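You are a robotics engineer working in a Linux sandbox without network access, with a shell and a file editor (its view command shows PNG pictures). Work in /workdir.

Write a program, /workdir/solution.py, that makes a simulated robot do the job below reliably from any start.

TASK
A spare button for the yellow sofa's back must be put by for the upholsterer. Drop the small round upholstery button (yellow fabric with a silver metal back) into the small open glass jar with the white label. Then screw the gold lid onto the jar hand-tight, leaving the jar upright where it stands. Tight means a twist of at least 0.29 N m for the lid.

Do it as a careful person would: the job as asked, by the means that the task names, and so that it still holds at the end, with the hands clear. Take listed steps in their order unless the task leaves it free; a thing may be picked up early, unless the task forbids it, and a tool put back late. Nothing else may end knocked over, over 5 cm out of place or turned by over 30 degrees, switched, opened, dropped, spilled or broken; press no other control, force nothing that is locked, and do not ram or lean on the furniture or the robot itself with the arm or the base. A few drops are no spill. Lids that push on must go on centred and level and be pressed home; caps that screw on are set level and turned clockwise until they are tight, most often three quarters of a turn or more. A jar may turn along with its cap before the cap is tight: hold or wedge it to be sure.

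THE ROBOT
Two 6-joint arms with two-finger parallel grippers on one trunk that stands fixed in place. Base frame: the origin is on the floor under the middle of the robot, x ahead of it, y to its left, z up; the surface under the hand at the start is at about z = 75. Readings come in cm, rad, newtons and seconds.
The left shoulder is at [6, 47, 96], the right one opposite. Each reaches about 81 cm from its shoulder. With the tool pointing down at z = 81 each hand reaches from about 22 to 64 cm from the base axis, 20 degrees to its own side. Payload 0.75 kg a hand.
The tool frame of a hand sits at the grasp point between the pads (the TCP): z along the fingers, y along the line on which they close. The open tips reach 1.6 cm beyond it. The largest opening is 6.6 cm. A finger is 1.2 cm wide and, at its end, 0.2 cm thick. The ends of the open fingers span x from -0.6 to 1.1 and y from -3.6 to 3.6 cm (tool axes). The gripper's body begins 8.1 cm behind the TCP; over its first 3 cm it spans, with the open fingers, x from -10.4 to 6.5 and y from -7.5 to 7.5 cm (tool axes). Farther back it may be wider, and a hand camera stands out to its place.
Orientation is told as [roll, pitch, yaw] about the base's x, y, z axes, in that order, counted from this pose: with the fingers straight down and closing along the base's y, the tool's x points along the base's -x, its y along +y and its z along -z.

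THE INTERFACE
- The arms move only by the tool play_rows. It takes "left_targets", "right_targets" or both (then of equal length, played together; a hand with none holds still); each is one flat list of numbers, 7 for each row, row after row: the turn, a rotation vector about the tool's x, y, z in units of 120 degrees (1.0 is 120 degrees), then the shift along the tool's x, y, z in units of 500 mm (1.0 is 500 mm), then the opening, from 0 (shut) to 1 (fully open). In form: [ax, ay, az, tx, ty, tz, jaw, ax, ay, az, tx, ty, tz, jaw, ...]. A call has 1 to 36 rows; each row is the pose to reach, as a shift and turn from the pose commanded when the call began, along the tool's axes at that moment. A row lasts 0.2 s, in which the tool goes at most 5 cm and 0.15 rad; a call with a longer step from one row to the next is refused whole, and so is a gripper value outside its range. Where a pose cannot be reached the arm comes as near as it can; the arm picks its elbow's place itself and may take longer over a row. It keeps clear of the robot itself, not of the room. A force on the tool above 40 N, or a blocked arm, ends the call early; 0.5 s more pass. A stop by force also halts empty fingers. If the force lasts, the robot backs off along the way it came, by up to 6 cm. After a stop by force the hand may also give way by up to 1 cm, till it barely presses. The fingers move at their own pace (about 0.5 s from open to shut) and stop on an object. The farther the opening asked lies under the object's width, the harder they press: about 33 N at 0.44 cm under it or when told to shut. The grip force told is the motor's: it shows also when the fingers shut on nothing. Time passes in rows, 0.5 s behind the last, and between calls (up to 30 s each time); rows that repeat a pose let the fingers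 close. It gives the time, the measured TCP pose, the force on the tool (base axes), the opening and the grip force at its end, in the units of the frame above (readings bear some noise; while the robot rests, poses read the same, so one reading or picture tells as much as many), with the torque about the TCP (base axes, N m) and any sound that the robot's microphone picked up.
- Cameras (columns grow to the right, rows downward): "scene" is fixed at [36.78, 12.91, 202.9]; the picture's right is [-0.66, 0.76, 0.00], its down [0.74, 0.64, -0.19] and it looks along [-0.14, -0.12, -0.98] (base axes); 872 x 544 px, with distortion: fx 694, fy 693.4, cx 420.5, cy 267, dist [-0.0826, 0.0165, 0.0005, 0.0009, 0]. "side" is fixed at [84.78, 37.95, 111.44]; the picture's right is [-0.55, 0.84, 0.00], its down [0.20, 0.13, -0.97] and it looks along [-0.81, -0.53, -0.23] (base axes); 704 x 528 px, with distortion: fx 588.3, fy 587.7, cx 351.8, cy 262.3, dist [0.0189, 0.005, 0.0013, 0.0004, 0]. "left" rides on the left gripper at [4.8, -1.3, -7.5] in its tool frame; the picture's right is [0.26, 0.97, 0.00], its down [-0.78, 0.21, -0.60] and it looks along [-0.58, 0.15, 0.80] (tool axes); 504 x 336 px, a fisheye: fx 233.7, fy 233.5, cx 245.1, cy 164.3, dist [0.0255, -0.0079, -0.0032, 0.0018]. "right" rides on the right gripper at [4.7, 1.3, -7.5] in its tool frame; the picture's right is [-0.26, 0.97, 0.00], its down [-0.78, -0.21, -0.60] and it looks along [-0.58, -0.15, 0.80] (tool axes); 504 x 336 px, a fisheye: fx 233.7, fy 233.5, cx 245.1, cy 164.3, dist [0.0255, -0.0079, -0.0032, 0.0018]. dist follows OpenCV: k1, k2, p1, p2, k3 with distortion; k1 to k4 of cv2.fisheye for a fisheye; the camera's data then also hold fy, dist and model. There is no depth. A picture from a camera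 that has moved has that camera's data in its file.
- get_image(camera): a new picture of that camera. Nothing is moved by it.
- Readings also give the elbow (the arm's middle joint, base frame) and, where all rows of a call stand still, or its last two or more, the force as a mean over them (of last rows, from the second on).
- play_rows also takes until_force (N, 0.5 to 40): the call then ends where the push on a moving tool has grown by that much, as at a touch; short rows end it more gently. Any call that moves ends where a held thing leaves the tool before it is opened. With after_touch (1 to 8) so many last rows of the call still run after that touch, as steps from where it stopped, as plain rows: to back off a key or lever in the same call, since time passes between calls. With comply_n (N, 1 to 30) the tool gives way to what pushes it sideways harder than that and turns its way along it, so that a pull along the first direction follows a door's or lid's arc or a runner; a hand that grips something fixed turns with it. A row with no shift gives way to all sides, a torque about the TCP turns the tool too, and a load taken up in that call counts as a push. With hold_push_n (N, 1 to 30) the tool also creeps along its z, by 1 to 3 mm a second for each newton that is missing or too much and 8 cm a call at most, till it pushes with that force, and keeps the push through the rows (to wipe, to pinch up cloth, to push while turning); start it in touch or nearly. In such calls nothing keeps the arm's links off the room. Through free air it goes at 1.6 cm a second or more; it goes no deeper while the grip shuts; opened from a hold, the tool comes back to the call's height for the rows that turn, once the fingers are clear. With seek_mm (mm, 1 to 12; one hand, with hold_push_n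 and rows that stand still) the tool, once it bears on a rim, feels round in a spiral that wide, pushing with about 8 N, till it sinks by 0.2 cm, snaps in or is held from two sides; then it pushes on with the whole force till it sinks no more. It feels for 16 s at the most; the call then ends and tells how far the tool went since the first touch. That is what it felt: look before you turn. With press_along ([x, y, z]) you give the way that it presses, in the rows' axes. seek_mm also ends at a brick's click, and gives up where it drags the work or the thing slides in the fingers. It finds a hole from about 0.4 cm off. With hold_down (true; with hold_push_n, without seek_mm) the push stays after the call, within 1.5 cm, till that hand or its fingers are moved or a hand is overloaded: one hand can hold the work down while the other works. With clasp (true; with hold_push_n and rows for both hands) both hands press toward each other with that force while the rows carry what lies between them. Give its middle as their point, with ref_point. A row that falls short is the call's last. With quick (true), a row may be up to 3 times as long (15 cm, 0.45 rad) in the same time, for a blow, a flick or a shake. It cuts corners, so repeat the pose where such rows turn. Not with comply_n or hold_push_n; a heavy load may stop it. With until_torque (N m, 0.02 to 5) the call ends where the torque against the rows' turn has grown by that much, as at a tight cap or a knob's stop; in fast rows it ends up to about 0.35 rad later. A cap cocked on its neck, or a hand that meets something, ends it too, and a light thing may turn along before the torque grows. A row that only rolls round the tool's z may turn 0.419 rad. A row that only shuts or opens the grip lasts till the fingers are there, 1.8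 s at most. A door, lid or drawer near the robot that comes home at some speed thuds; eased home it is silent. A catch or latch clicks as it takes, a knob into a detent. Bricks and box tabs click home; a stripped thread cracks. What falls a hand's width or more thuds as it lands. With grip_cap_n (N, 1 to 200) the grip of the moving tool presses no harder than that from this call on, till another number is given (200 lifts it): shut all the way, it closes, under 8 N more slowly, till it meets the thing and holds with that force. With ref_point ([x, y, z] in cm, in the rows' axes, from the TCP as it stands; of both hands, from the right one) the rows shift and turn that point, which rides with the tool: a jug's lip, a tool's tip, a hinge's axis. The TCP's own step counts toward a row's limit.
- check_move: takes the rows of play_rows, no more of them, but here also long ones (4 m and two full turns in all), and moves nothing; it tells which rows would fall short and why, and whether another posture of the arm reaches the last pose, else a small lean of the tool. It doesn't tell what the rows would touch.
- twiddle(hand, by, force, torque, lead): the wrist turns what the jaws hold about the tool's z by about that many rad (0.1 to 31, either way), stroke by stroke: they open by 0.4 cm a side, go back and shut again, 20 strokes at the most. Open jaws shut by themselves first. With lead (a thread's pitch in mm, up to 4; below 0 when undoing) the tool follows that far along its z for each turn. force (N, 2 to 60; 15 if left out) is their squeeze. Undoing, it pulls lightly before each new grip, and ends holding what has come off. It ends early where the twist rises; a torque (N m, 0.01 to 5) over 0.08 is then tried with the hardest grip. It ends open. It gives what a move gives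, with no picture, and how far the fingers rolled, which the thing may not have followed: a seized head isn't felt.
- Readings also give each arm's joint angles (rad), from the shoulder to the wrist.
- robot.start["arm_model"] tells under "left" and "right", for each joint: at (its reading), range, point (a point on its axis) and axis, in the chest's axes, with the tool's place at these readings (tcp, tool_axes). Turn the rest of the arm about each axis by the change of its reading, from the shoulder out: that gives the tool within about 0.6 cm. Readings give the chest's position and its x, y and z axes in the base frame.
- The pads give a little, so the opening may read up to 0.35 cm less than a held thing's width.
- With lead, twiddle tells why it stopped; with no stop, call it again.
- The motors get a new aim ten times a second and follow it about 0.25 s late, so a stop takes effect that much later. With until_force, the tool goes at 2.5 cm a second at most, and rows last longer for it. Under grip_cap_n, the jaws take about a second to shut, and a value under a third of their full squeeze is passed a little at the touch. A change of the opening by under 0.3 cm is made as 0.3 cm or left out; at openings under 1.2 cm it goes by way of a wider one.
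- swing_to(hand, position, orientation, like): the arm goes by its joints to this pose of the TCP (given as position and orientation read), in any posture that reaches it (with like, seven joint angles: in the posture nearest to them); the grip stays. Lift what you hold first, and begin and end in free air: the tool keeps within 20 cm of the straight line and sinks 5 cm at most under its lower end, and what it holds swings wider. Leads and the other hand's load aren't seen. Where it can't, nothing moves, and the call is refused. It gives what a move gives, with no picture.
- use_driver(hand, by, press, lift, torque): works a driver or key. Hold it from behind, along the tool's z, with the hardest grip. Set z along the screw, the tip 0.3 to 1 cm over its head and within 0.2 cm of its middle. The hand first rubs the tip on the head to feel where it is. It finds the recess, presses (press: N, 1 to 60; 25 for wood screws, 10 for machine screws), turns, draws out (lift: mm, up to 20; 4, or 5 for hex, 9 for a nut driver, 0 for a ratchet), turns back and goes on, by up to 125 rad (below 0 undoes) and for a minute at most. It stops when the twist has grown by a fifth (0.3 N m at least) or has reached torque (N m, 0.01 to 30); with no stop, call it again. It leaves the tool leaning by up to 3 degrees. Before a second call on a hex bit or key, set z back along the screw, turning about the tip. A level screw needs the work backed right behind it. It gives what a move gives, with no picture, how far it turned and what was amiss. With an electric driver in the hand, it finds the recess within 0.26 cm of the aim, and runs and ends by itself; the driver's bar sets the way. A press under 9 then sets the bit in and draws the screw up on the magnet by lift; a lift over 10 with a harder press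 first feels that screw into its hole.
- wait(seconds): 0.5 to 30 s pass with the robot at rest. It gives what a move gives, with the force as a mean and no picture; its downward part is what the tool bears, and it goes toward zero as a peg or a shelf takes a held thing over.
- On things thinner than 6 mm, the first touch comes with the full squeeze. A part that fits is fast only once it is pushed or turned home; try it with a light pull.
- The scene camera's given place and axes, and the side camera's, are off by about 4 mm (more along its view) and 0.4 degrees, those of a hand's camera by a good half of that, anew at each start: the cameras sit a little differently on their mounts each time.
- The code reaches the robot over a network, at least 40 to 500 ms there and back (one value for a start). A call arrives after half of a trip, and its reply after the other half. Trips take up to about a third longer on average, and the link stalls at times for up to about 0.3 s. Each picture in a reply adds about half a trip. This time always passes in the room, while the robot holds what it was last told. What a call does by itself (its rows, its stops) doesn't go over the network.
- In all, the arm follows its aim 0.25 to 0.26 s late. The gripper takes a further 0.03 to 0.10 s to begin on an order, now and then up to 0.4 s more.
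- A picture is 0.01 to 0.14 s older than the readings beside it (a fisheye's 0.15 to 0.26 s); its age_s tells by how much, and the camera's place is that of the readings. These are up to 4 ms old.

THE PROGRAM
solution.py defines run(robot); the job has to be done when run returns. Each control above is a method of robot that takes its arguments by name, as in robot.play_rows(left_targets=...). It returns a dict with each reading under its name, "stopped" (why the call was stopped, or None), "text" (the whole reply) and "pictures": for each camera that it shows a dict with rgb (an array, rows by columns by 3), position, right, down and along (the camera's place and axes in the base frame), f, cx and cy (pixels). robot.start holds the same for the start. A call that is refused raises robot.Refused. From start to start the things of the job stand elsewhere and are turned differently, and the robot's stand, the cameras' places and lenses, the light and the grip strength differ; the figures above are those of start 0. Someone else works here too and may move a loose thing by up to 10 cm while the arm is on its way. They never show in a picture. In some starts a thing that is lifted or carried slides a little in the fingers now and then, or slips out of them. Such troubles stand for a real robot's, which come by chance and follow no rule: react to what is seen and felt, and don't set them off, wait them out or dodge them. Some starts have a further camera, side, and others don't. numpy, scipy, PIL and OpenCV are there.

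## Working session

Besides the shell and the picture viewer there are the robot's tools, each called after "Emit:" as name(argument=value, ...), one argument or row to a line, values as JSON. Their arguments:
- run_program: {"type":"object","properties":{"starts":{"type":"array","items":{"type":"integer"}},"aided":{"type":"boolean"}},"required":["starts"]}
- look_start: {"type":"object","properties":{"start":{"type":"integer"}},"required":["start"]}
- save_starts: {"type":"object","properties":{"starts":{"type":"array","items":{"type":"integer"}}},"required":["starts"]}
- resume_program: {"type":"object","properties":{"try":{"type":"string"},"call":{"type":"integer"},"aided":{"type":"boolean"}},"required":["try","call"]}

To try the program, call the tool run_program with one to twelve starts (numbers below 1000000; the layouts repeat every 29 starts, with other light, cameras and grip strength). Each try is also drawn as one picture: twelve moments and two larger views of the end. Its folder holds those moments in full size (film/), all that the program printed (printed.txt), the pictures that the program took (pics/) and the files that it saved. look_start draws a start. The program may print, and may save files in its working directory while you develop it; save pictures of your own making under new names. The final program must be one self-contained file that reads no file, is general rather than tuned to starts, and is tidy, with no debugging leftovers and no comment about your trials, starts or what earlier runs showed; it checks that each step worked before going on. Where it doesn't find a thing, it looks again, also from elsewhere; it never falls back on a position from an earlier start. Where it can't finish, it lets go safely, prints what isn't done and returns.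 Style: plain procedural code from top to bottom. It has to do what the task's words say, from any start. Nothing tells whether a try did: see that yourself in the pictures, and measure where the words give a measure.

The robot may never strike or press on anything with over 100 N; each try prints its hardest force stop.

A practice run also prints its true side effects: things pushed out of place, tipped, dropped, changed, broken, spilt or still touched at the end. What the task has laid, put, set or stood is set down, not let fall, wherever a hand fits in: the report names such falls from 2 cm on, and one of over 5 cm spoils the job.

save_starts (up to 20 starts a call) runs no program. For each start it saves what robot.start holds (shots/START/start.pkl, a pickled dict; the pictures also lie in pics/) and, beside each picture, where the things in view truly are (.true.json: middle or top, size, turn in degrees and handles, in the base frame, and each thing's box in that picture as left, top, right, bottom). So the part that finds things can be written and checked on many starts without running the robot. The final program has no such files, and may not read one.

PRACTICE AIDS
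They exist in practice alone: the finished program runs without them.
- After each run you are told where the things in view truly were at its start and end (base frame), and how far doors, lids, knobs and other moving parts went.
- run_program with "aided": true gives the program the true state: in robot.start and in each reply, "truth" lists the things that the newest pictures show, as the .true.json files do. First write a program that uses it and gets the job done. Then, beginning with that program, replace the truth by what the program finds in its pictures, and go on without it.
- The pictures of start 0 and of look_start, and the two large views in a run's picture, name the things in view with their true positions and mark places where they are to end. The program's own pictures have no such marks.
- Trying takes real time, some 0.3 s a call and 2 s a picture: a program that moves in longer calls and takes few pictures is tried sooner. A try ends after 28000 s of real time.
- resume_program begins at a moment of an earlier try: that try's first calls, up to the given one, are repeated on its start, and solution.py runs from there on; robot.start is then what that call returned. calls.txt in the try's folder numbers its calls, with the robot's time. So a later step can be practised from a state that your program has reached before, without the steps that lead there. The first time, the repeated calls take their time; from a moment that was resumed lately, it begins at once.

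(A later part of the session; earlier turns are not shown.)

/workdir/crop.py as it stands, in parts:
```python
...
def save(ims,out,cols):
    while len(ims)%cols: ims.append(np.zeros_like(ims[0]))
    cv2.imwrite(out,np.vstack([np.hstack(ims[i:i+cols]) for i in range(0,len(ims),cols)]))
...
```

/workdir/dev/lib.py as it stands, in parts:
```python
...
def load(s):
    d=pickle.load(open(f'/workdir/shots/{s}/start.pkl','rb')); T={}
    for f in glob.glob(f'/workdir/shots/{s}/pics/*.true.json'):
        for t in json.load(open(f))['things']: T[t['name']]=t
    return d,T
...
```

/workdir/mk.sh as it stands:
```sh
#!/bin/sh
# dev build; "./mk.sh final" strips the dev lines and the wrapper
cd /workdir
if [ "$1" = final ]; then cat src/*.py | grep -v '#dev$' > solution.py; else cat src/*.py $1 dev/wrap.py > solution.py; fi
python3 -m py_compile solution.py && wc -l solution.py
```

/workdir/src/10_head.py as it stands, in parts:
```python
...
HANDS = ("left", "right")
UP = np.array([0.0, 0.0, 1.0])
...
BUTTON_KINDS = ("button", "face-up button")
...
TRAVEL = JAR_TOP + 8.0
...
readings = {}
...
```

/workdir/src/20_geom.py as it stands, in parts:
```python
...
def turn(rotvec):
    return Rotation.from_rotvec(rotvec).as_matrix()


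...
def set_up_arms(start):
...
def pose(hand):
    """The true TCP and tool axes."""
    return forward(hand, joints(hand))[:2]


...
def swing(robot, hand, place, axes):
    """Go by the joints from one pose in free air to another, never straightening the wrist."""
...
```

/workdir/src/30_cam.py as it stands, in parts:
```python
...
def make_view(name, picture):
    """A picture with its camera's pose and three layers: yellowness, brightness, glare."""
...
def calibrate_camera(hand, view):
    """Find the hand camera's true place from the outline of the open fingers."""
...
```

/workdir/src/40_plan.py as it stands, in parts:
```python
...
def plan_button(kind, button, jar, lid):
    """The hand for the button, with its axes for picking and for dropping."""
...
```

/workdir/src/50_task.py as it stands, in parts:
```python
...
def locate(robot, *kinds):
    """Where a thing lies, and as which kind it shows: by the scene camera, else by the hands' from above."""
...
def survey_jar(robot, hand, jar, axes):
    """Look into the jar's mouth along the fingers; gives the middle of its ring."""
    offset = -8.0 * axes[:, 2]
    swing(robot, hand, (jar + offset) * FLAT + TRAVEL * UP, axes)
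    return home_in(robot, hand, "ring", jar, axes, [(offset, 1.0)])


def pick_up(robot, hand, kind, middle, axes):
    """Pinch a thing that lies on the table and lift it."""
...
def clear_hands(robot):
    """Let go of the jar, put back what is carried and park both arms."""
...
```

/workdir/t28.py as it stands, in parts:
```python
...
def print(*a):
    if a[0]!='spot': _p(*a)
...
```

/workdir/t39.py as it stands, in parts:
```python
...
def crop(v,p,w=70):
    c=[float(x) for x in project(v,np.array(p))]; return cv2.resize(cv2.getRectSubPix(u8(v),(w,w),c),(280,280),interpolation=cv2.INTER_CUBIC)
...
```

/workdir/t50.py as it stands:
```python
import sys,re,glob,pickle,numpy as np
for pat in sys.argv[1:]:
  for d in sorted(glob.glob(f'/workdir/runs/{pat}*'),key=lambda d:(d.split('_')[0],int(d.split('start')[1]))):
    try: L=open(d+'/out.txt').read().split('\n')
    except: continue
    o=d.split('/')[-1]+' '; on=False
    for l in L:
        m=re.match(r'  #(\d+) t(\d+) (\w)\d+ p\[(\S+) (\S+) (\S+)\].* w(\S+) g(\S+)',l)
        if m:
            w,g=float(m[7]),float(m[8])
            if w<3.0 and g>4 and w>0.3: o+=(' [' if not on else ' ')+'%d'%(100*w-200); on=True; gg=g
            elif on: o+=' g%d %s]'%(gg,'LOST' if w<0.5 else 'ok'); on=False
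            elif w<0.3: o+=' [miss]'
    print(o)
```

Emit:
run_program(
  starts=[62,63,64,65,66,67,68,69,70,71,72,73],
)

```text
start 62: the program ran to its end; ended at 304 s after 230 calls; force stops 0; side effects: none; picture: runs/041_start62/film.png
truly, at the start (base frame, cm): upholstery button middle [43.8, 10.3, 75.8], turned 86.0 degrees; button jar middle [39.2, -4.8, 79.6], turned 99.0 degrees; lid middle [30.0, -12.0, 75.7], turned -90.0 degrees; spare sofa leg middle [55.0, -6.0, 87.9], turned -86.0 degrees; spare corner block middle [55.0, -6.0, 76.9], turned -86.0 degrees; armrest cover middle [58.0, -33.4, 76.5], its own corners [[45.6, -17.7, 76.5], [45.7, -47.1, 76.5], [68.4, -48.1, 76.9], [68.4, -18.9, 76.6]], 100% lying open; pressing board middle [57.8, -33.0, 75.7], turned -90.0 degrees; fabric swatch middle [54.6, 12.9, 75.1], its own corners [[48.4, 19.7, 75.2], [47.8, 6.8, 75.1], [60.7, 6.1, 75.1], [61.3, 19.1, 75.1]], 100% lying open
truly, at the end (base frame, cm): upholstery button middle [39.3, -5.3, 76.2], turned 32.0 degrees; button jar middle [39.2, -5.5, 79.6], turned 90.0 degrees; fabric swatch middle [54.6, 44.9, 75.1], its own corners [[48.6, 52.0, 75.1], [47.6, 39.0, 75.1], [60.5, 37.9, 75.1], [61.5, 50.8, 75.2]], 100% lying open; armrest cover middle [58.0, -33.4, 76.5], its own corners [[45.6, -17.7, 76.5], [45.7, -47.1, 76.5], [68.4, -48.1, 76.9], [68.4, -18.9, 76.6]], 100% lying open; fabric swatch middle [54.6, 28.9, 75.1], its own corners [[47.9, 35.3, 75.1], [48.3, 22.4, 75.1], [61.2, 22.6, 75.1], [60.8, 35.5, 75.1]], 100% lying open; pressing board middle [57.8, -33.0, 75.7], turned -90.0 degrees; fabric swatch middle [54.6, 60.9, 75.1], its own corners [[47.8, 67.2, 75.1], [48.4, 54.3, 75.1], [61.3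, 54.7, 75.1], [60.7, 67.6, 75.1]], 100% lying open; lid middle [39.2, -5.5, 83.9], turned -26.0 degrees; iron middle [57.0, -67.0, 83.2], turned -90.0 degrees
truly, parts that move: dial turns from 0 (shut) to 355 (open) degrees: 0 at the start, 0 to 0 on the way, 0 at the end
!seat [-0.03 -0.08  1.53] 
!tight 0 [0.   0.18 0.3  0.38 0.33 0.49]

start 63: the program ran to its end; ended at 325 s after 205 calls; force stops 0; side effects: none; picture: runs/041_start63/film.png
truly, at the start (base frame, cm): upholstery button middle [50.2, 3.0, 75.8], turned -177.0 degrees; button jar middle [32.6, -7.9, 79.6], turned 152.0 degrees; lid middle [40.0, -17.0, 75.7], turned -90.0 degrees; spare sofa leg middle [65.0, -11.0, 87.9], turned -86.0 degrees; armrest cover middle [68.0, -38.4, 76.5], its own corners [[55.6, -22.7, 76.5], [55.7, -52.1, 76.5], [78.4, -53.1, 76.9], [78.4, -23.9, 76.6]], 100% lying open; pressing board middle [67.8, -38.0, 75.7], turned -90.0 degrees; spare corner block middle [65.0, -11.0, 76.9], turned -86.0 degrees
truly, at the end (base frame, cm): upholstery button middle [32.6, -7.9, 76.2], turned 161.0 degrees; button jar middle [32.7, -8.1, 79.6], turned 148.0 degrees; lid middle [32.7, -8.1, 83.9], turned 36.0 degrees; fabric swatch middle [64.6, 39.9, 75.1], its own corners [[58.6, 47.0, 75.1], [57.6, 34.1, 75.1], [70.5, 32.9, 75.1], [71.5, 45.8, 75.2]], 100% lying open
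truly, parts that move: sewing drawer slides from 0 (shut) to 320 (open) mm: 0 at the start, 0 to 0 on the way, 0 at the end; dial turns from 0 (shut) to 355 (open) degrees: 0 at the start, 0 to 0 on the way, 0 at the end
!seat [-0.02  0.08  1.44] 
!tight 0 [0.02 0.16 0.16 0.46 0.48 0.89]

start 64: the program ran to its end; ended at 375 s after 252 calls; force stops 0; side effects: none; picture: runs/041_start64/film.png
truly, at the start (base frame, cm): upholstery button middle [35.9, 10.7, 75.8], turned -115.0 degrees; button jar middle [25.7, 0.5, 79.6], turned -22.0 degrees; fabric swatch middle [47.2, 23.0, 75.1], its own corners [[37.9, 23.4, 75.2], [46.7, 13.9, 75.1], [56.3, 22.5, 75.1], [47.5, 32.1, 75.1]], 100% lying open; spare sofa leg middle [60.8, 9.9, 87.9], turned -41.0 degrees; fabric swatch middle [35.8, 34.3, 75.1], its own corners [[26.6, 34.1, 75.1], [36.0, 25.2, 75.1], [45.0, 34.5, 75.1], [35.6, 43.4, 75.1]], 100% lying open; scrubbing brush middle [45.0, 45.5, 79.2], turned -49.0 degrees; spare corner block middle [60.8, 9.9, 76.9], turned -41.0 degrees; lid middle [47.4, -12.0, 75.7], turned -45.0 degrees; fabric swatch middle [24.5, 45.6, 75.1], its own corners [[15.3, 46.4, 75.1], [23.7, 36.5, 75.1], [33.7, 44.8, 75.1], [25.2, 54.7, 75.2]], 100% lying open; dial middle [61.5, 44.5, 79.8], turned to 0.0 degrees (shut 0.0, open 355.0); kitchen timer middle [61.5, 44.5, 76.7], turned -45.0 degrees
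truly, at the end (base frame, cm): upholstery button middle [24.5, 0.0, 76.2], turned -122.0 degrees; button jar middle [24.6, -0.3, 79.6], turned -43.0 degrees; scrubbing brush middle [45.0, 45.5, 79.2], turned -49.0 degrees; fabric swatch middle [24.5, 45.6, 75.1], its own corners [[15.3, 46.4, 75.1], [23.7, 36.5, 75.1], [33.7, 44.8, 75.1], [25.2, 54.7, 75.2]], 100% lying open; fabric swatch middle [35.8, 34.3, 75.1], its own corners [[26.6, 34.1, 75.1], [36.0, 25.2, 75.1], [45.0, 34.5, 75.1], [35.6, 43.4, 75.1]], 100% lying open; sticky lint roll middle [29.2, 57.4, 77.6], turned to -0.0 degrees (shut 0.0, open 360.0); lint roller middle [25.4, 61.2, 77.6], turned -45.0 degrees; fabric swatch middle [13.2, 56.9, 75.1], its own corners [[4.0, 56.6, 75.1], [13.5, 47.8, 75.1], [22.4, 57.3, 75.1], [12.8, 66.0, 75.1]], 100% lying open; fabric swatch middle [47.2, 23.0, 75.1], its own corners [[37.9, 23.4, 75.2], [46.7, 13.9, 75.1], [56.3, 22.5, 75.1], [47.5, 32.1, 75.1]], 100% lying open; sponge middle [53.0, 57.3, 76.6]; dial middle [61.5, 44.5, 79.8], turned to 0.0 degrees (shut 0.0, open 355.0); kitchen timer middle [61.5, 44.5, 76.7], turned -45.0 degrees; fabric catalogue cover middle [34.4, 74.0, 77.6], turned to -0.0 degrees (shut 0.0, open 178.0); fabric catalogue middle [34.2, 73.8, 76.4], turned -48.0 degrees; sewing drawer middle [29.9, 22.5, 63.7], slid to 0.0 (shut 0.0, open 32.0)
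truly, parts that move: dial turns from 0 (shut) to 355 (open) degrees: 0 at the start, 0 to 0 on the way, 0 at the end; sticky lint roll turns from 0 (shut) to 360 (open) degrees: -0 at the start, -0 to -0 on the way, -0 at the end; fabric catalogue cover turns from 0 (shut) to 178 (open) degrees: -0 at the start, -0 to -0 on the way, -0 at the end; sewing drawer slides from 0 (shut) to 320 (open) mm: 0 at the start, 0 to 0 on the way, 0 at the end
!seat [-0.01  0.01  1.43] 
!tight 0 [0.12 0.2  0.36 0.06 0.49 0.58]

start 65: the program ran to its end; ended at 465 s after 263 calls; force stops 0; side effects: none; picture: runs/041_start65/film.png
truly, at the start (base frame, cm): upholstery button middle [44.0, 8.0, 75.8], turned 135.0 degrees; button jar middle [31.8, 7.0, 79.6], turned -86.0 degrees; lid middle [40.0, -12.0, 75.7], turned -90.0 degrees; spare sofa leg middle [65.0, -6.0, 87.9], turned -86.0 degrees; spare corner block middle [65.0, -6.0, 76.9], turned -86.0 degrees
truly, at the end (base frame, cm): upholstery button middle [31.1, 6.0, 76.2], turned 112.0 degrees; button jar middle [31.0, 5.8, 79.6], turned -90.0 degrees; lid middle [31.0, 5.8, 83.9], turned 83.0 degrees; fabric swatch middle [64.6, 44.9, 75.1], its own corners [[58.6, 52.0, 75.1], [57.6, 39.1, 75.1], [70.5, 37.9, 75.1], [71.5, 50.8, 75.2]], 100% lying open
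truly, parts that move: sewing drawer slides from 0 (shut) to 320 (open) mm: 0 at the start, 0 to 0 on the way, 0 at the end; linen drawer slides from 0 (shut) to 320 (open) mm: 0 at the start, 0 to 0 on the way, 0 at the end
Trying again: the button does not show where it should.
!seat [0.15 0.22 2.37] 
!seat [-0.13 -0.16  1.52] 
!tight 0 [0.15 0.25 0.32 0.45 0.   0.66]

start 66: the program ran to its end; ended at 340 s after 235 calls; force stops 0; side effects: none; picture: runs/041_start66/film.png
truly, at the start (base frame, cm): upholstery button middle [32.2, 17.4, 75.8], turned 145.0 degrees; button jar middle [52.5, 3.8, 79.6], turned 114.0 degrees; lid middle [40.0, -12.0, 75.7], turned -90.0 degrees; spare sofa leg middle [65.0, -6.0, 87.9], turned -86.0 degrees; fabric swatch middle [64.6, 12.9, 75.1], its own corners [[58.4, 19.8, 75.2], [57.8, 6.8, 75.1], [70.7, 6.1, 75.1], [71.3, 19.1, 75.1]], 100% lying open
truly, at the end (base frame, cm): upholstery button middle [53.1, 3.0, 76.2], turned 174.0 degrees; button jar middle [53.0, 2.6, 79.6], turned 94.0 degrees; fabric swatch middle [64.6, 44.9, 75.1], its own corners [[58.6, 52.0, 75.1], [57.6, 39.1, 75.1], [70.5, 37.9, 75.1], [71.5, 50.8, 75.2]], 100% lying open
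truly, parts that move: sewing drawer slides from 0 (shut) to 320 (open) mm: 0 at the start, 0 to 0 on the way, 0 at the end; dial turns from 0 (shut) to 355 (open) degrees: 0 at the start, 0 to 0 on the way, 0 at the end; sticky lint roll turns from 0 (shut) to 360 (open) degrees: -0 at the start, -0 to -0 on the way, -0 at the end
!seat [-0.07 -0.07  1.49] 
!slid 5 0 [ 0.27 -0.44 -0.21]
!tight 0 [0.12 0.22 0.32 0.35 0.4  0.42]

start 67: the program ran to its end; ended at 265 s after 200 calls; force stops 0; side effects: none; picture: runs/041_start67/film.png
truly, at the start (base frame, cm): upholstery button middle [30.4, -2.2, 75.8], turned 75.0 degrees; button jar middle [45.7, -8.4, 79.6], turned -80.0 degrees; spare sofa leg middle [60.0, -11.0, 87.9], turned -86.0 degrees; lid middle [35.0, -17.0, 75.7], turned -90.0 degrees; fabric swatch middle [59.6, 7.9, 75.1], its own corners [[53.4, 14.7, 75.2], [52.8, 1.8, 75.1], [65.7, 1.1, 75.1], [66.3, 14.0, 75.1]], 100% lying open; spare corner block middle [60.0, -11.0, 76.9], turned -86.0 degrees; fabric swatch middle [59.6, 23.9, 75.1], its own corners [[52.9, 30.3, 75.1], [53.3, 17.4, 75.1], [66.2, 17.6, 75.1], [65.8, 30.5, 75.1]], 100% lying open
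truly, at the end (base frame, cm): upholstery button middle [45.7, -9.1, 76.2], turned 51.0 degrees; button jar middle [45.9, -9.1, 79.6], turned -87.0 degrees; lid middle [45.9, -9.1, 83.9], turned 10.0 degrees; fabric swatch middle [59.6, 39.9, 75.1], its own corners [[53.6, 47.0, 75.1], [52.6, 34.0, 75.1], [65.5, 32.9, 75.1], [66.5, 45.8, 75.2]], 100% lying open; armrest cover middle [63.0, -38.4, 76.5], its own corners [[50.6, -22.7, 76.5], [50.7, -52.1, 76.5], [73.4, -53.1, 76.9], [73.4, -23.9, 76.6]], 100% lying open; pressing board middle [62.8, -38.0, 75.7], turned -90.0 degrees; fabric swatch middle [59.6, 55.9, 75.1], its own corners [[52.8, 62.2, 75.1], [53.4, 49.3, 75.1], [66.3, 49.7, 75.1], [65.7, 62.6, 75.1]], 100% lying open
truly, parts that move: dial turns from 0 (shut) to 355 (open) degrees: 0 at the start, 0 to 0 on the way, 0 at the end
!seat [-0.09 -0.05  1.51] 
!tight 0 [0.   0.11 0.27 0.45 0.55 0.59]

start 68: the program ran to its end; ended at 306 s after 228 calls; force stops 0; side effects: none; picture: runs/041_start68/film.png
truly, at the start (base frame, cm): upholstery button middle [37.7, 15.8, 75.8], turned -67.0 degrees; button jar middle [27.4, -0.7, 79.6], turned -18.0 degrees; lid middle [35.0, -12.0, 75.7], turned -90.0 degrees; spare sofa leg middle [60.0, -6.0, 87.9], turned -86.0 degrees; spare corner block middle [60.0, -6.0, 76.9], turned -86.0 degrees; fabric swatch middle [59.6, 12.9, 75.1], its own corners [[53.4, 19.8, 75.2], [52.8, 6.8, 75.1], [65.7, 6.1, 75.1], [66.3, 19.1, 75.1]], 100% lying open; fabric swatch middle [59.6, 28.9, 75.1], its own corners [[52.9, 35.3, 75.1], [53.3, 22.4, 75.1], [66.2, 22.6, 75.1], [65.8, 35.5, 75.1]], 100% lying open; sewing drawer middle [47.0, 24.7, 63.7], slid to 0.0 (shut 0.0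, open 32.0); armrest cover middle [63.0, -33.4, 76.5], its own corners [[50.6, -17.7, 76.5], [50.7, -47.1, 76.5], [73.4, -48.1, 76.9], [73.4, -18.9, 76.6]], 100% lying open; pressing board middle [62.8, -33.0, 75.7], turned -90.0 degrees
truly, at the end (base frame, cm): upholstery button middle [26.7, -0.5, 76.2], turned -126.0 degrees; button jar middle [26.8, -0.9, 79.6], turned -25.0 degrees; fabric swatch middle [59.6, 44.9, 75.1], its own corners [[53.6, 52.0, 75.1], [52.6, 39.1, 75.1], [65.5, 37.9, 75.1], [66.5, 50.8, 75.2]], 100% lying open; armrest cover middle [63.0, -33.4, 76.5], its own corners [[50.6, -17.7, 76.5], [50.7, -47.1, 76.5], [73.4, -48.1, 76.9], [73.4, -18.9, 76.6]], 100% lying open; fabric swatch middle [59.6, 28.9, 75.1], its own corners [[52.9, 35.3, 75.1], [53.3, 22.4, 75.1], [66.2, 22.6, 75.1], [65.8, 35.5, 75.1]], 100% lying open; pressing board middle [62.8, -33.0, 75.7], turned -90.0 degrees; linen drawer middle [47.0, -51.8, 63.7], slid to 0.0 (shut 0.0, open 32.0); fabric swatch middle [59.6, 60.9, 75.1], its own corners [[52.8, 67.2, 75.1], [53.4, 54.3, 75.1], [66.3, 54.7, 75.1], [65.7, 67.6, 75.1]], 100% lying open
truly, parts that move: sewing drawer slides from 0 (shut) to 320 (open) mm: 0 at the start, 0 to 0 on the way, 0 at the end; linen drawer slides from 0 (shut) to 320 (open) mm: 0 at the start, 0 to 0 on the way, 0 at the end
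!seat [0.04 0.03 1.82] 
!seat [0.02 0.04 1.48] 
!tight 0 [-0.01  0.03  0.31  0.39  0.36  0.46]

start 69: the program ran to its end; ended at 317 s after 224 calls; force stops 0; side effects: none; picture: runs/041_start69/film.png
truly, at the start (base frame, cm): upholstery button middle [26.3, 4.0, 75.8], turned -128.0 degrees; button jar middle [45.9, -13.3, 79.6], turned 157.0 degrees; spare sofa leg middle [60.0, -11.0, 87.9], turned -86.0 degrees; lid middle [35.0, -17.0, 75.7], turned -90.0 degrees; armrest cover middle [63.0, -38.4, 76.5], its own corners [[50.6, -22.7, 76.5], [50.7, -52.1, 76.5], [73.4, -53.1, 76.9], [73.4, -23.9, 76.6]], 100% lying open; pressing board middle [62.8, -38.0, 75.7], turned -90.0 degrees; spare corner block middle [60.0, -11.0, 76.9], turned -86.0 degrees
truly, at the end (base frame, cm): upholstery button middle [45.9, -14.9, 76.2], turned -127.0 degrees; button jar middle [46.4, -14.2, 79.6], turned 160.0 degrees; lid middle [46.4, -14.2, 83.9], turned 123.0 degrees; fabric swatch middle [59.6, 39.9, 75.1], its own corners [[53.6, 47.0, 75.1], [52.6, 34.1, 75.1], [65.5, 32.9, 75.1], [66.5, 45.8, 75.2]], 100% lying open; armrest cover middle [63.0, -38.4, 76.5], its own corners [[50.6, -22.7, 76.5], [50.7, -52.1, 76.5], [73.4, -53.1, 76.9], [73.4, -23.9, 76.6]], 100% lying open; fabric swatch middle [59.6, 55.9, 75.1], its own corners [[52.8, 62.2, 75.1], [53.4, 49.3, 75.1], [66.3, 49.7, 75.1], [65.7, 62.6, 75.1]], 100% lying open; pressing board middle [62.8, -38.0, 75.7], turned -90.0 degrees; fabric swatch middle [59.6, 23.9, 75.1], its own corners [[52.9, 30.3, 75.1], [53.3, 17.4, 75.1], [66.2, 17.6, 75.1], [65.8, 30.5, 75.1]], 100% lying open
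truly, parts that move: dial turns from 0 (shut) to 355 (open) degrees: 0 at the start, 0 to 0 on the way, 0 at the end
Trying again: the button does not show where it should.
!seat [0.   0.05 1.47] 
!tight 0 [0.03 0.16 0.21 0.43 0.45 0.61]

start 70: the program ran to its end; ended at 182 s after 95 calls; force stops 0; side effects: button was dropped, not set down; picture: runs/041_start70/film.png
truly, at the start (base frame, cm): upholstery button middle [30.1, 7.6, 75.8], turned -164.0 degrees; button jar middle [33.3, -2.3, 79.6], turned -22.0 degrees; lid middle [40.0, -17.0, 75.7], turned -90.0 degrees; spare sofa leg middle [65.0, -11.0, 87.9], turned -86.0 degrees; fabric swatch middle [64.6, 7.9, 75.1], its own corners [[58.4, 14.7, 75.2], [57.8, 1.8, 75.1], [70.7, 1.1, 75.1], [71.3, 14.0, 75.1]], 100% lying open; fabric swatch middle [64.6, 23.9, 75.1], its own corners [[57.9, 30.3, 75.1], [58.3, 17.4, 75.1], [71.2, 17.6, 75.1], [70.8, 30.5, 75.1]], 100% lying open; sewing drawer middle [52.0, 19.7, 63.7], slid to 0.0 (shut 0.0, open 32.0); spare corner block middle [65.0, -11.0, 76.9], turned -86.0 degrees
truly, at the end (base frame, cm): upholstery button middle [14.7, 6.7, 5.2], turned -30.0 degrees; button jar middle [33.3, -2.3, 79.6], turned -22.0 degrees; lid middle [40.0, -17.0, 75.7], turned -90.0 degrees; fabric swatch middle [64.6, 39.9, 75.1], its own corners [[58.6, 47.0, 75.1], [57.6, 34.0, 75.1], [70.5, 32.9, 75.1], [71.5, 45.8, 75.2]], 100% lying open
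truly, parts that move: sewing drawer slides from 0 (shut) to 320 (open) mm: 0 at the start, 0 to 0 on the way, 0 at the end
Trying again: the button is not in the fingers.
Trying again: the button is nowhere to be seen.
Trying again: the button is nowhere to be seen.
Trying again: the button is nowhere to be seen.
Trying again: the button is nowhere to be seen.
Not done: the button is not in the jar and the lid is not on (the button is nowhere to be seen).

start 71: the program ran to its end; ended at 348 s after 233 calls; force stops 0; side effects: none; picture: runs/041_start71/film.png
truly, at the start (base frame, cm): upholstery button middle [47.2, 19.6, 75.8], turned 139.0 degrees; button jar middle [44.4, -8.2, 79.6], turned 11.0 degrees; lid middle [35.0, -12.0, 75.7], turned -90.0 degrees; spare sofa leg middle [60.0, -6.0, 87.9], turned -86.0 degrees; fabric swatch middle [59.6, 12.9, 75.1], its own corners [[53.4, 19.8, 75.2], [52.8, 6.8, 75.1], [65.7, 6.1, 75.1], [66.3, 19.1, 75.1]], 100% lying open; spare corner block middle [60.0, -6.0, 76.9], turned -86.0 degrees; fabric swatch middle [59.6, 28.9, 75.1], its own corners [[52.9, 35.3, 75.1], [53.3, 22.4, 75.1], [66.2, 22.6, 75.1], [65.8, 35.5, 75.1]], 100% lying open
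truly, at the end (base frame, cm): upholstery button middle [43.8, -8.8, 76.2], turned 157.0 degrees; button jar middle [44.4, -9.0, 79.6], turned 16.0 degrees; lid middle [44.4, -9.0, 83.9], turned 87.0 degrees; fabric swatch middle [59.6, 44.9, 75.1], its own corners [[53.6, 52.0, 75.1], [52.6, 39.1, 75.1], [65.5, 37.9, 75.1], [66.5, 50.8, 75.2]], 100% lying open; armrest cover middle [63.0, -33.4, 76.5], its own corners [[50.6, -17.7, 76.5], [50.7, -47.1, 76.5], [73.4, -48.1, 76.9], [73.4, -18.9, 76.6]], 100% lying open; pressing board middle [62.8, -33.0, 75.7], turned -90.0 degrees; fabric swatch middle [59.6, 28.9, 75.1], its own corners [[52.9, 35.3, 75.1], [53.3, 22.4, 75.1], [66.2, 22.6, 75.1], [65.8, 35.5, 75.1]], 100% lying open
truly, parts that move: sticky lint roll turns from 0 (shut) to 360 (open) degrees: -0 at the start, -0 to -0 on the way, -0 at the end; dial turns from 0 (shut) to 355 (open) degrees: 0 at the start, 0 to 0 on the way, 0 at the end
Trying again: the button does not show where it should.
!seat [0.16 0.18 2.31] 
!seat [-0.12 -0.13  1.53] 
!tight 0 [-0.02  0.04  0.25  0.4   0.55  0.92]

start 72: the program ran to its end; ended at 319 s after 206 calls; force stops 0; side effects: none; picture: runs/041_start72/film.png
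truly, at the start (base frame, cm): upholstery button middle [34.9, 18.0, 75.8], turned 96.0 degrees; button jar middle [40.7, 4.7, 79.6], turned -109.0 degrees; lid middle [35.0, -12.0, 75.7], turned -90.0 degrees; spare sofa leg middle [60.0, -6.0, 87.9], turned -86.0 degrees; spare corner block middle [60.0, -6.0, 76.9], turned -86.0 degrees; fabric swatch middle [59.6, 12.9, 75.1], its own corners [[53.4, 19.7, 75.2], [52.8, 6.8, 75.1], [65.7, 6.1, 75.1], [66.3, 19.0, 75.1]], 100% lying open
truly, at the end (base frame, cm): upholstery button middle [39.9, 4.6, 76.2], turned 25.0 degrees; button jar middle [40.1, 4.3, 79.6], turned -113.0 degrees; fabric swatch middle [59.6, 44.9, 75.1], its own corners [[53.6, 52.0, 75.1], [52.6, 39.0, 75.1], [65.5, 37.9, 75.1], [66.5, 50.8, 75.2]], 100% lying open; fabric swatch middle [59.6, 28.9, 75.1], its own corners [[52.9, 35.3, 75.1], [53.3, 22.4, 75.1], [66.2, 22.6, 75.1], [65.8, 35.5, 75.1]], 100% lying open; lid middle [40.1, 4.3, 83.9], turned 76.0 degrees; armrest cover middle [63.0, -33.4, 76.5], its own corners [[50.6, -17.7, 76.5], [50.7, -47.1, 76.5], [73.4, -48.1, 76.9], [73.4, -18.9, 76.6]], 100% lying open; pressing board middle [62.8, -33.0, 75.7], turned -90.0 degrees
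truly, parts that move: dial turns from 0 (shut) to 355 (open) degrees: 0 at the start, 0 to 0 on the way, 0 at the end
Trying again: the button is not where it was seen.
!seat [ 0.01 -0.03  1.53] 
!tight 0 [-0.07  0.1   0.21  0.41  0.53  0.73]

start 73: the program ran to its end; ended at 298 s after 203 calls; force stops 0; side effects: none; picture: runs/041_start73/film.png
truly, at the start (base frame, cm): upholstery button middle [37.4, 5.6, 75.8], turned 82.0 degrees; button jar middle [46.0, 1.9, 79.6], turned 76.0 degrees; lid middle [40.0, -12.0, 75.7], turned -90.0 degrees; spare sofa leg middle [65.0, -6.0, 87.9], turned -86.0 degrees; fabric swatch middle [64.6, 12.9, 75.1], its own corners [[58.4, 19.7, 75.2], [57.8, 6.8, 75.1], [70.7, 6.1, 75.1], [71.3, 19.0, 75.1]], 100% lying open
truly, at the end (base frame, cm): upholstery button middle [46.0, 0.9, 76.2], turned 50.0 degrees; button jar middle [46.0, 0.7, 79.6], turned 70.0 degrees; fabric swatch middle [64.6, 44.9, 75.1], its own corners [[58.6, 52.0, 75.1], [57.6, 39.0, 75.1], [70.5, 37.9, 75.1], [71.5, 50.8, 75.2]], 100% lying open
truly, parts that move: sewing drawer slides from 0 (shut) to 320 (open) mm: 0 at the start, 0 to 0 on the way, 0 at the end; dial turns from 0 (shut) to 355 (open) degrees: 0 at the start, 0 to 0 on the way, 0 at the end
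!seat [-0.07 -0.07  1.48] 
!tight 0 [-0.02  0.03  0.12  0.34  0.45  0.46]
```

```bash
cd /workdir && python3 t50.py 041; grep -v lag runs/041_start70/out.txt | grep -B16 -A3 'held thing' | cut -c1-200
```

```text
041_start62  [31 19 19 19 19 19 19 19 19 g14 ok]
041_start63  [22 21 23 23 23 23 23 23 g16 ok]
041_start64  [31 21 21 21 21 21 21 21 g13 ok]
041_start65  [35 16 16 16 16 16 16 16 16 g15 ok]
041_start66  [31 19 19 19 19 19 19 19 g14 ok]
041_start67  [29 20 20 20 20 20 20 20 20 g14 ok]
041_start68  [27 27 24 24 24 24 24 24 24 24 24 g12 ok]
041_start69  [31 20 13 13 13 13 13 13 13 g15 ok]
041_start70  [31 25 14 g14 LOST]
041_start71  [27 23 23 23 23 23 23 g15 ok]
041_start72  [38 18 18 18 18 18 18 18 18 g15 ok]
041_start73  [33 20 20 20 20 20 20 20 g15 ok]
  #14 pic left
spot button [29.64  7.68 75.64] d [-0.12  0.31  0.36] tilt [0.6  6.81] seen 1.00 agree 0.00
  #15 t32 l1 p[30.31 7.05 80.66] F[-6.9 10.4 2.0] T[-0.25 -0.17 0.1] w4.4 g0 
  #16 t33 l4 p[30.11 6.78 79.72] F[-5.2 10.7 5.3] T[0.24 0.23 -0.09] w4.4 g0 
  #17 t35 l3 p[30.18 6.73 79.27] F[-5.9 4.8 4.5] T[0.26 0.19 -0.11] w4.4 g0 
  #18 t36 l3 p[30.23 6.78 79.07] F[0.3 -1.9 4.7] T[-0.01 -0.07 0.02] w4.4 g0 
  #19 t38 l4 p[30.28 6.89 78.2] F[2.8 -2.3 5.9] T[0.28 0.19 -0.09] w4.4 g0 
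  #20 t40 l3 p[30.18 6.9 77.59] F[-2.2 3.7 6.4] T[0.24 0.25 -0.09] w4.4 g0 
  #21 t41 l3 p[30.26 6.92 77.28] F[-6.9 10.0 5.6] T[0.22 0.27 -0.02] w4.4 g0 
  #22 pic left
spot button [29.72  7.84 75.7 ] d [0.08 0.17 0.07] tilt [1.21 4.77] seen 1.00 agree 0.00
  #23 t44 l3 p[30.09 6.96 77.18] F[-3.6 6.5 3.8] T[-0.27 -0.17 0.1] w4.4 g0 
touch -0.08775353673854625 [-0.14  0.15 -0.18]
  #24 t46 l1 p[30.1 6.95 77.15] F[2.0 0.4 6.2] T[0.32 0.18 -0.05] w2.31 g14 
  #25 t48 l5 p[30.09 6.93 79.23] F[4.6 -6.4 -8.0] T[-0.27 -0.21 0.09] w2.25 g14 
  #26 t51 l8 p[30.0 8.21 92.65] F[1.6 -1.9 -8.2] T[-0.33 -0.16 0.06] w2.14 g14 
  #27 t53 l5 p[30.86 3.9 92.65] F[0.0 -0.7 1.4] T[0.12 -0.02 -0.04] w0.06 g0  heard: thud, thud stopped in row 3 (left hand): the held thing left the tool; the commanded pose is now the measured one
Trying again: the button is not in the fingers.
  #28 t54 l1 p[30.86 3.9 92.65] F[1.5 -3.4 0.5] T[0.14 0.02 -0.02] w0.92 g0 
  #29 t58 l16 p[30.74 41.78 103.24] F[10.8 -1.8 3.4] T[0.0 -0.31 -0.06] w6.57 g0 
```

View /workdir/runs/041_start70/film.png

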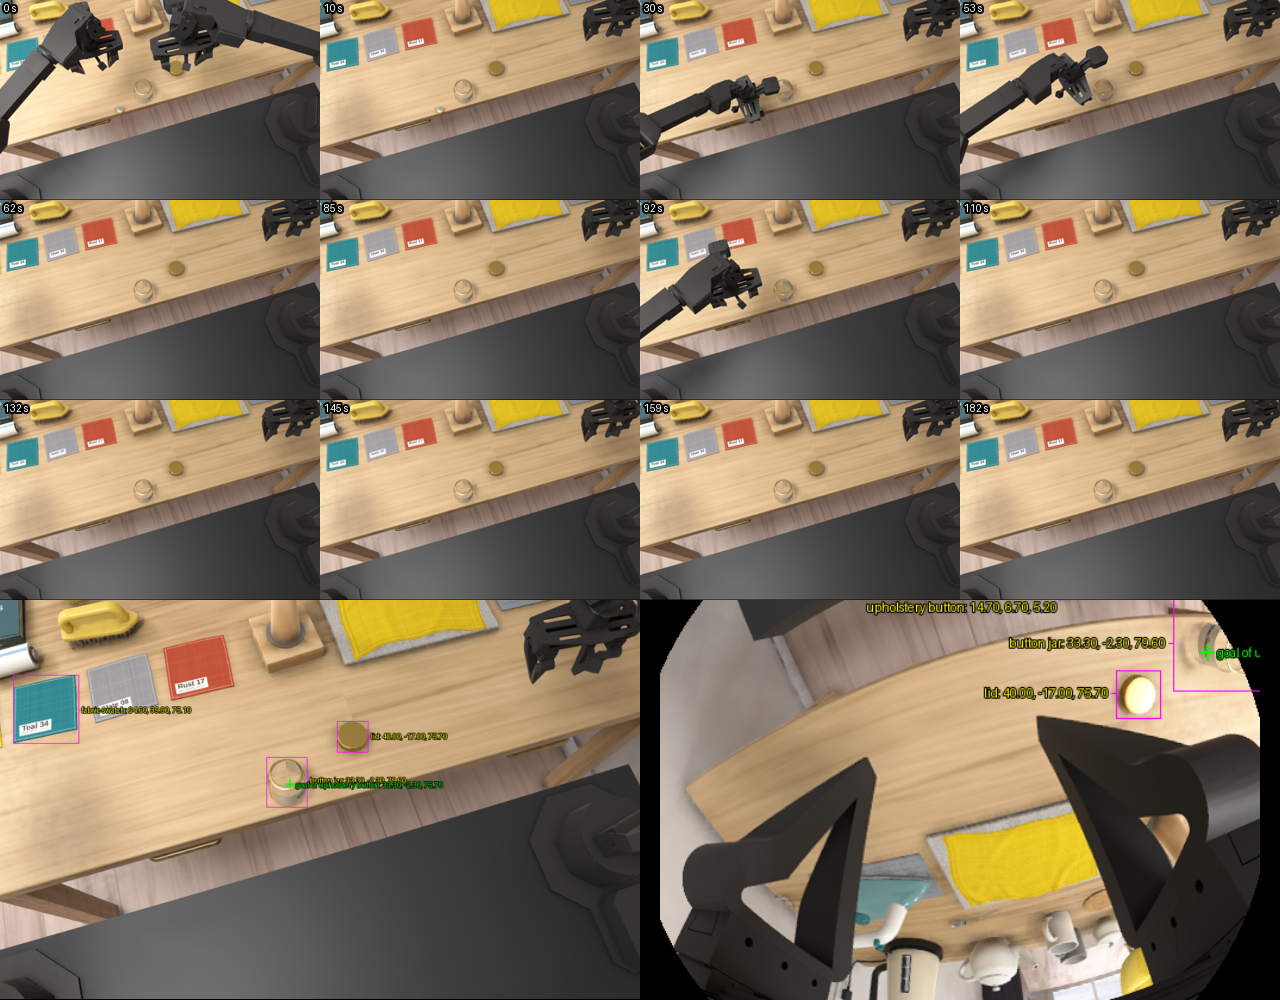

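```bash
cd /workdir && python3 - <<'E'
import pickle,numpy as np
L=pickle.load(open('runs/041_start70/log.pkl','rb'))
print(list(L[0][2]['pictures']))
open('solution.py','w').write('''
calls=%r
def run(robot):
    def show():
        p=robot.get_image(camera='left')
        if 'side' in robot.start.get('pictures',{}) or %r: robot.get_image(camera='side')
        print([t for t in p['truth'] if t['name']=='upholstery button'])
    show()
    for kw in calls:
        r=robot.play_rows(**kw)
        print(r['t'],r['left_position'],r['left_orientation'],r['left_grip_width'],r['left_gripper_force']); show()
'''%([L[i][1] for i in (24,25,26,27)],'side' in L[0][2]['pictures']))
E
```

```text
['scene', 'right', 'left', 'side']
```

Emit:
resume_program(
  try="041_start70",
  call=23,
  aided=true,
)

```text
start 70: the program ran to its end; ended at 59 s after 14 calls; force stops 0; side effects: button on the floor; picture: runs/042_start70/film.png
truly, at the start (base frame, cm): upholstery button middle [30.1, 7.6, 75.8], turned -164.0 degrees; button jar middle [33.3, -2.3, 79.6], turned -22.0 degrees; lid middle [40.0, -17.0, 75.7], turned -90.0 degrees; spare sofa leg middle [65.0, -11.0, 87.9], turned -86.0 degrees; fabric swatch middle [64.6, 7.9, 75.1], its own corners [[58.4, 14.7, 75.2], [57.8, 1.8, 75.1], [70.7, 1.1, 75.1], [71.3, 14.0, 75.1]], 100% lying open; fabric swatch middle [64.6, 23.9, 75.1], its own corners [[57.9, 30.3, 75.1], [58.3, 17.4, 75.1], [71.2, 17.6, 75.1], [70.8, 30.5, 75.1]], 100% lying open; sewing drawer middle [52.0, 19.7, 63.7], slid to 0.0 (shut 0.0, open 32.0); spare corner block middle [65.0, -11.0, 76.9], turned -86.0 degrees
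truly, at the end (base frame, cm): upholstery button middle [23.6, 0.3, 0.6], turned -58.0 degrees; button jar middle [33.3, -2.3, 79.6], turned -22.0 degrees; lid middle [40.0, -17.0, 75.7], turned -90.0 degrees; spare sofa leg middle [65.0, -11.0, 87.9], turned -86.0 degrees; fabric swatch middle [64.6, 7.9, 75.1], its own corners [[58.4, 14.7, 75.2], [57.8, 1.8, 75.1], [70.7, 1.1, 75.1], [71.3, 14.0, 75.1]], 100% lying open; sewing drawer middle [52.0, 19.7, 63.7], slid to 0.0 (shut 0.0, open 32.0); spare corner block middle [65.0, -11.0, 76.9], turned -86.0 degrees; fabric swatch middle [64.6, 23.9, 75.1], its own corners [[57.9, 30.3, 75.1], [58.3, 17.4, 75.1], [71.2, 17.6, 75.1], [70.8, 30.5, 75.1]], 100% lying open
truly, parts that move: sewing drawer slides from 0 (shut) to 320 (open) mm: 0 at the start, 0 to 0 on the way, 0 at the end
[{'name': 'upholstery button', 'centre': [30.1, 7.6, 75.8], 'size': [2.8, 2.8, 1.7], 'yaw': -164.0, 'tilt': 0, 'foot_top_z': [75.0, 76.7]}]
46.9 [30.1, 6.97, 77.14] [0.018, -0.283, -1.545] 2.3 12.6
[{'name': 'upholstery button', 'centre': [30.1, 7.6, 75.9], 'size': [2.8, 2.8, 1.7], 'yaw': -164.0, 'tilt': 1, 'foot_top_z': [75.0, 76.8]}]
50.1 [30.08, 6.93, 79.17] [0.016, -0.283, -1.546] 2.25 13.6
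[{'name': 'upholstery button', 'centre': [30.1, 7.6, 77.9], 'size': [2.8, 2.8, 1.7], 'yaw': -164.0, 'tilt': 1, 'foot_top_z': [77.0, 78.7]}]
54.3 [30.09, 8.2, 92.66] [0.014, -0.279, -1.541] 2.11 14.2
[{'name': 'upholstery button', 'centre': [30.5, 9.0, 91.2], 'size': [2.8, 2.8, 1.7], 'yaw': -162.0, 'tilt': 20, 'foot_top_z': [89.8, 92.6]}]
57.8 [30.86, 3.93, 92.64] [0.0, -0.273, -1.333] 0.0 0.1
[{'name': 'upholstery button', 'centre': [23.6, 0.3, 0.6], 'size': [2.8, 2.8, 1.7], 'yaw': -58.0, 'tilt': 146, 'foot_top_z': [-1.2, 2.4]}]
```

```bash
cd /workdir && ls runs/042_start70/pics | grep png; cat > t53.py <<'E'
from PIL import Image
import glob,json,sys,numpy as np
d=f'/workdir/runs/{sys.argv[1]}/pics/'
L=sorted(glob.glob(d+'*left.png'))[-5:-1];S=sorted(glob.glob(d+'*side.png'))[-5:-1]
im=Image.new('RGB',(1600,800))
P=[[30.1,7.6,75.8],[30.1,7.6,75.8],[30.1,7.6,77.9],[30.5,9,91.2]]
for i,(a,b) in enumerate(zip(L,S)):
    im.paste(Image.open(a).crop((195,80,315,200)).resize((400,400),Image.BICUBIC),(400*i,0))
    c=json.load(open(b[:-4]+'.json')); q=np.array(P[i])-c['position']; f=c.get('f',c.get('fx')); u=c['cx']+f*(q@c['right'])/(q@c['along']); v=c['cy']+f*(q@c['down'])/(q@c['along'])
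    im.paste(Image.open(b).crop((int(u)-35,int(v)-45,int(u)+35,int(v)+25)).resize((400,400),Image.BICUBIC),(400*i,400))
im.save('/workdir/v/a.png')
E
python3 t53.py 042_start70
```

```text
031_left.png
032_side.png
035_left.png
036_side.png
038_left.png
039_side.png
042_left.png
043_side.png
045_left.png
046_side.png
```

View /workdir/v/a.png

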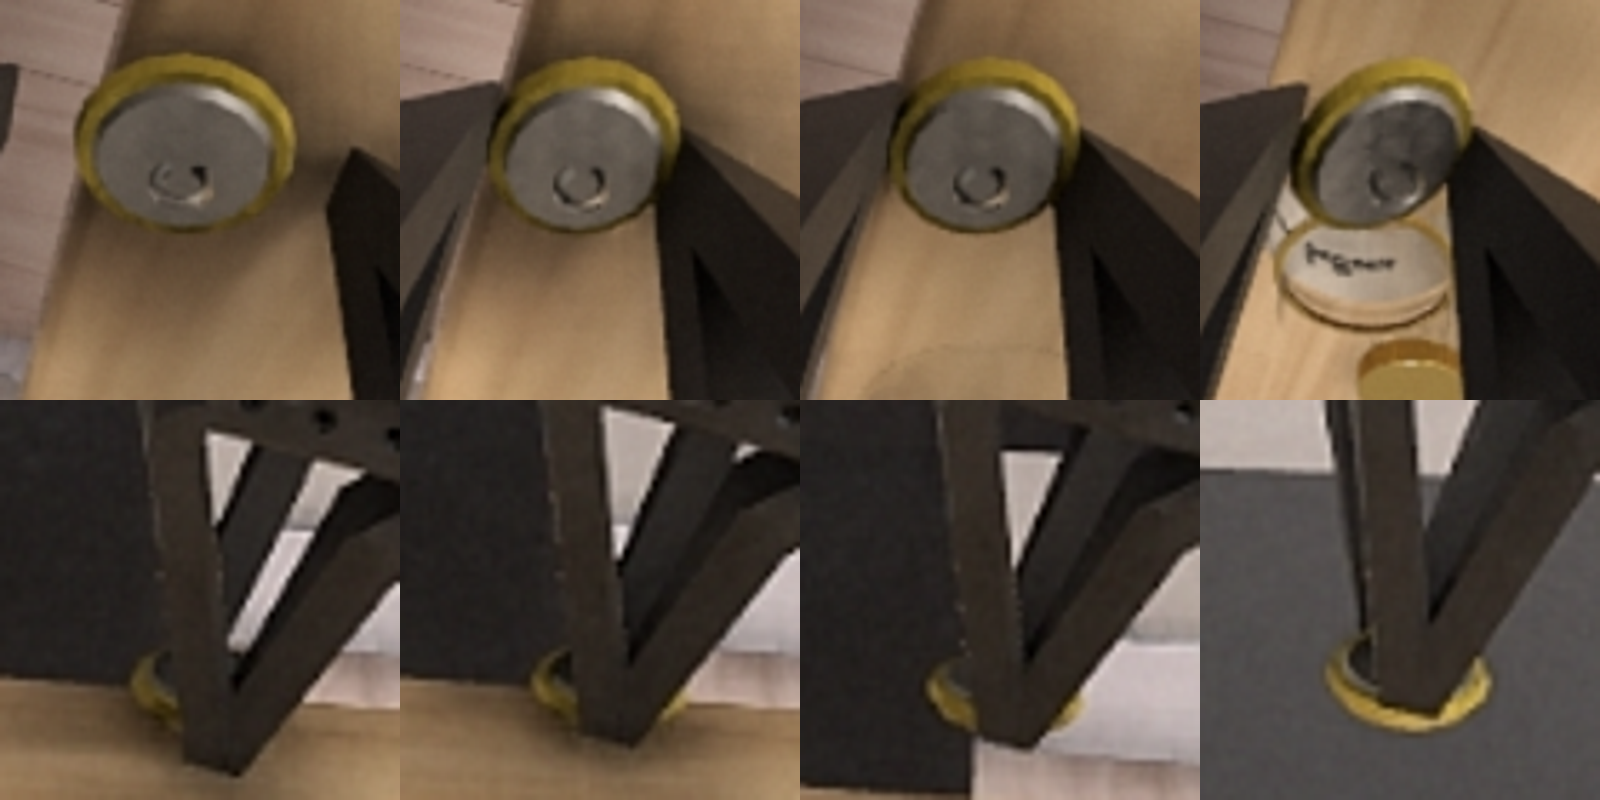

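```bash
cd /workdir && cat > dev/e25.py <<'E'
def run(robot):
    set_up_arms(robot.start)
    for hand in HANDS:
        calibrate_camera(hand, make_view(hand, robot.start["pictures"][hand]))
    clear_hands(robot)
    for k in range(3):
      try:
        jar, lid = locate(robot, "ring")[0], locate(robot, "lid")[0]
        button, kind = locate(robot, *BUTTON_KINDS)
        hand, pick, drop = plan_button(kind, button, jar, lid)
        ring = survey_jar(robot, hand, jar, drop)
        o='!%s lean%d'%(kind[:2],round(np.degrees(np.arccos(-pick[2,2]))))
        pick_up(robot, hand, kind, button, pick)
        a=pose(hand); b=(np.array([40,18 if hand=='left' else -3,TRAVEL]),turn(0.5*UP)@pick)
        for i in range(12):
            o+=' %d/%d'%(100*readings[hand+'_grip_width'],_TRUTH['upholstery button']['tilt'])
            swing(robot,hand,*(b if i%2==0 else (b[0]+[3,-8,3],pick)))
        print(o+' kept'); break
      except Trouble as t:
        print(o,t)
      clear_hands(robot)
E
./mk.sh dev/e25.py
```

```text
1057 solution.py
```

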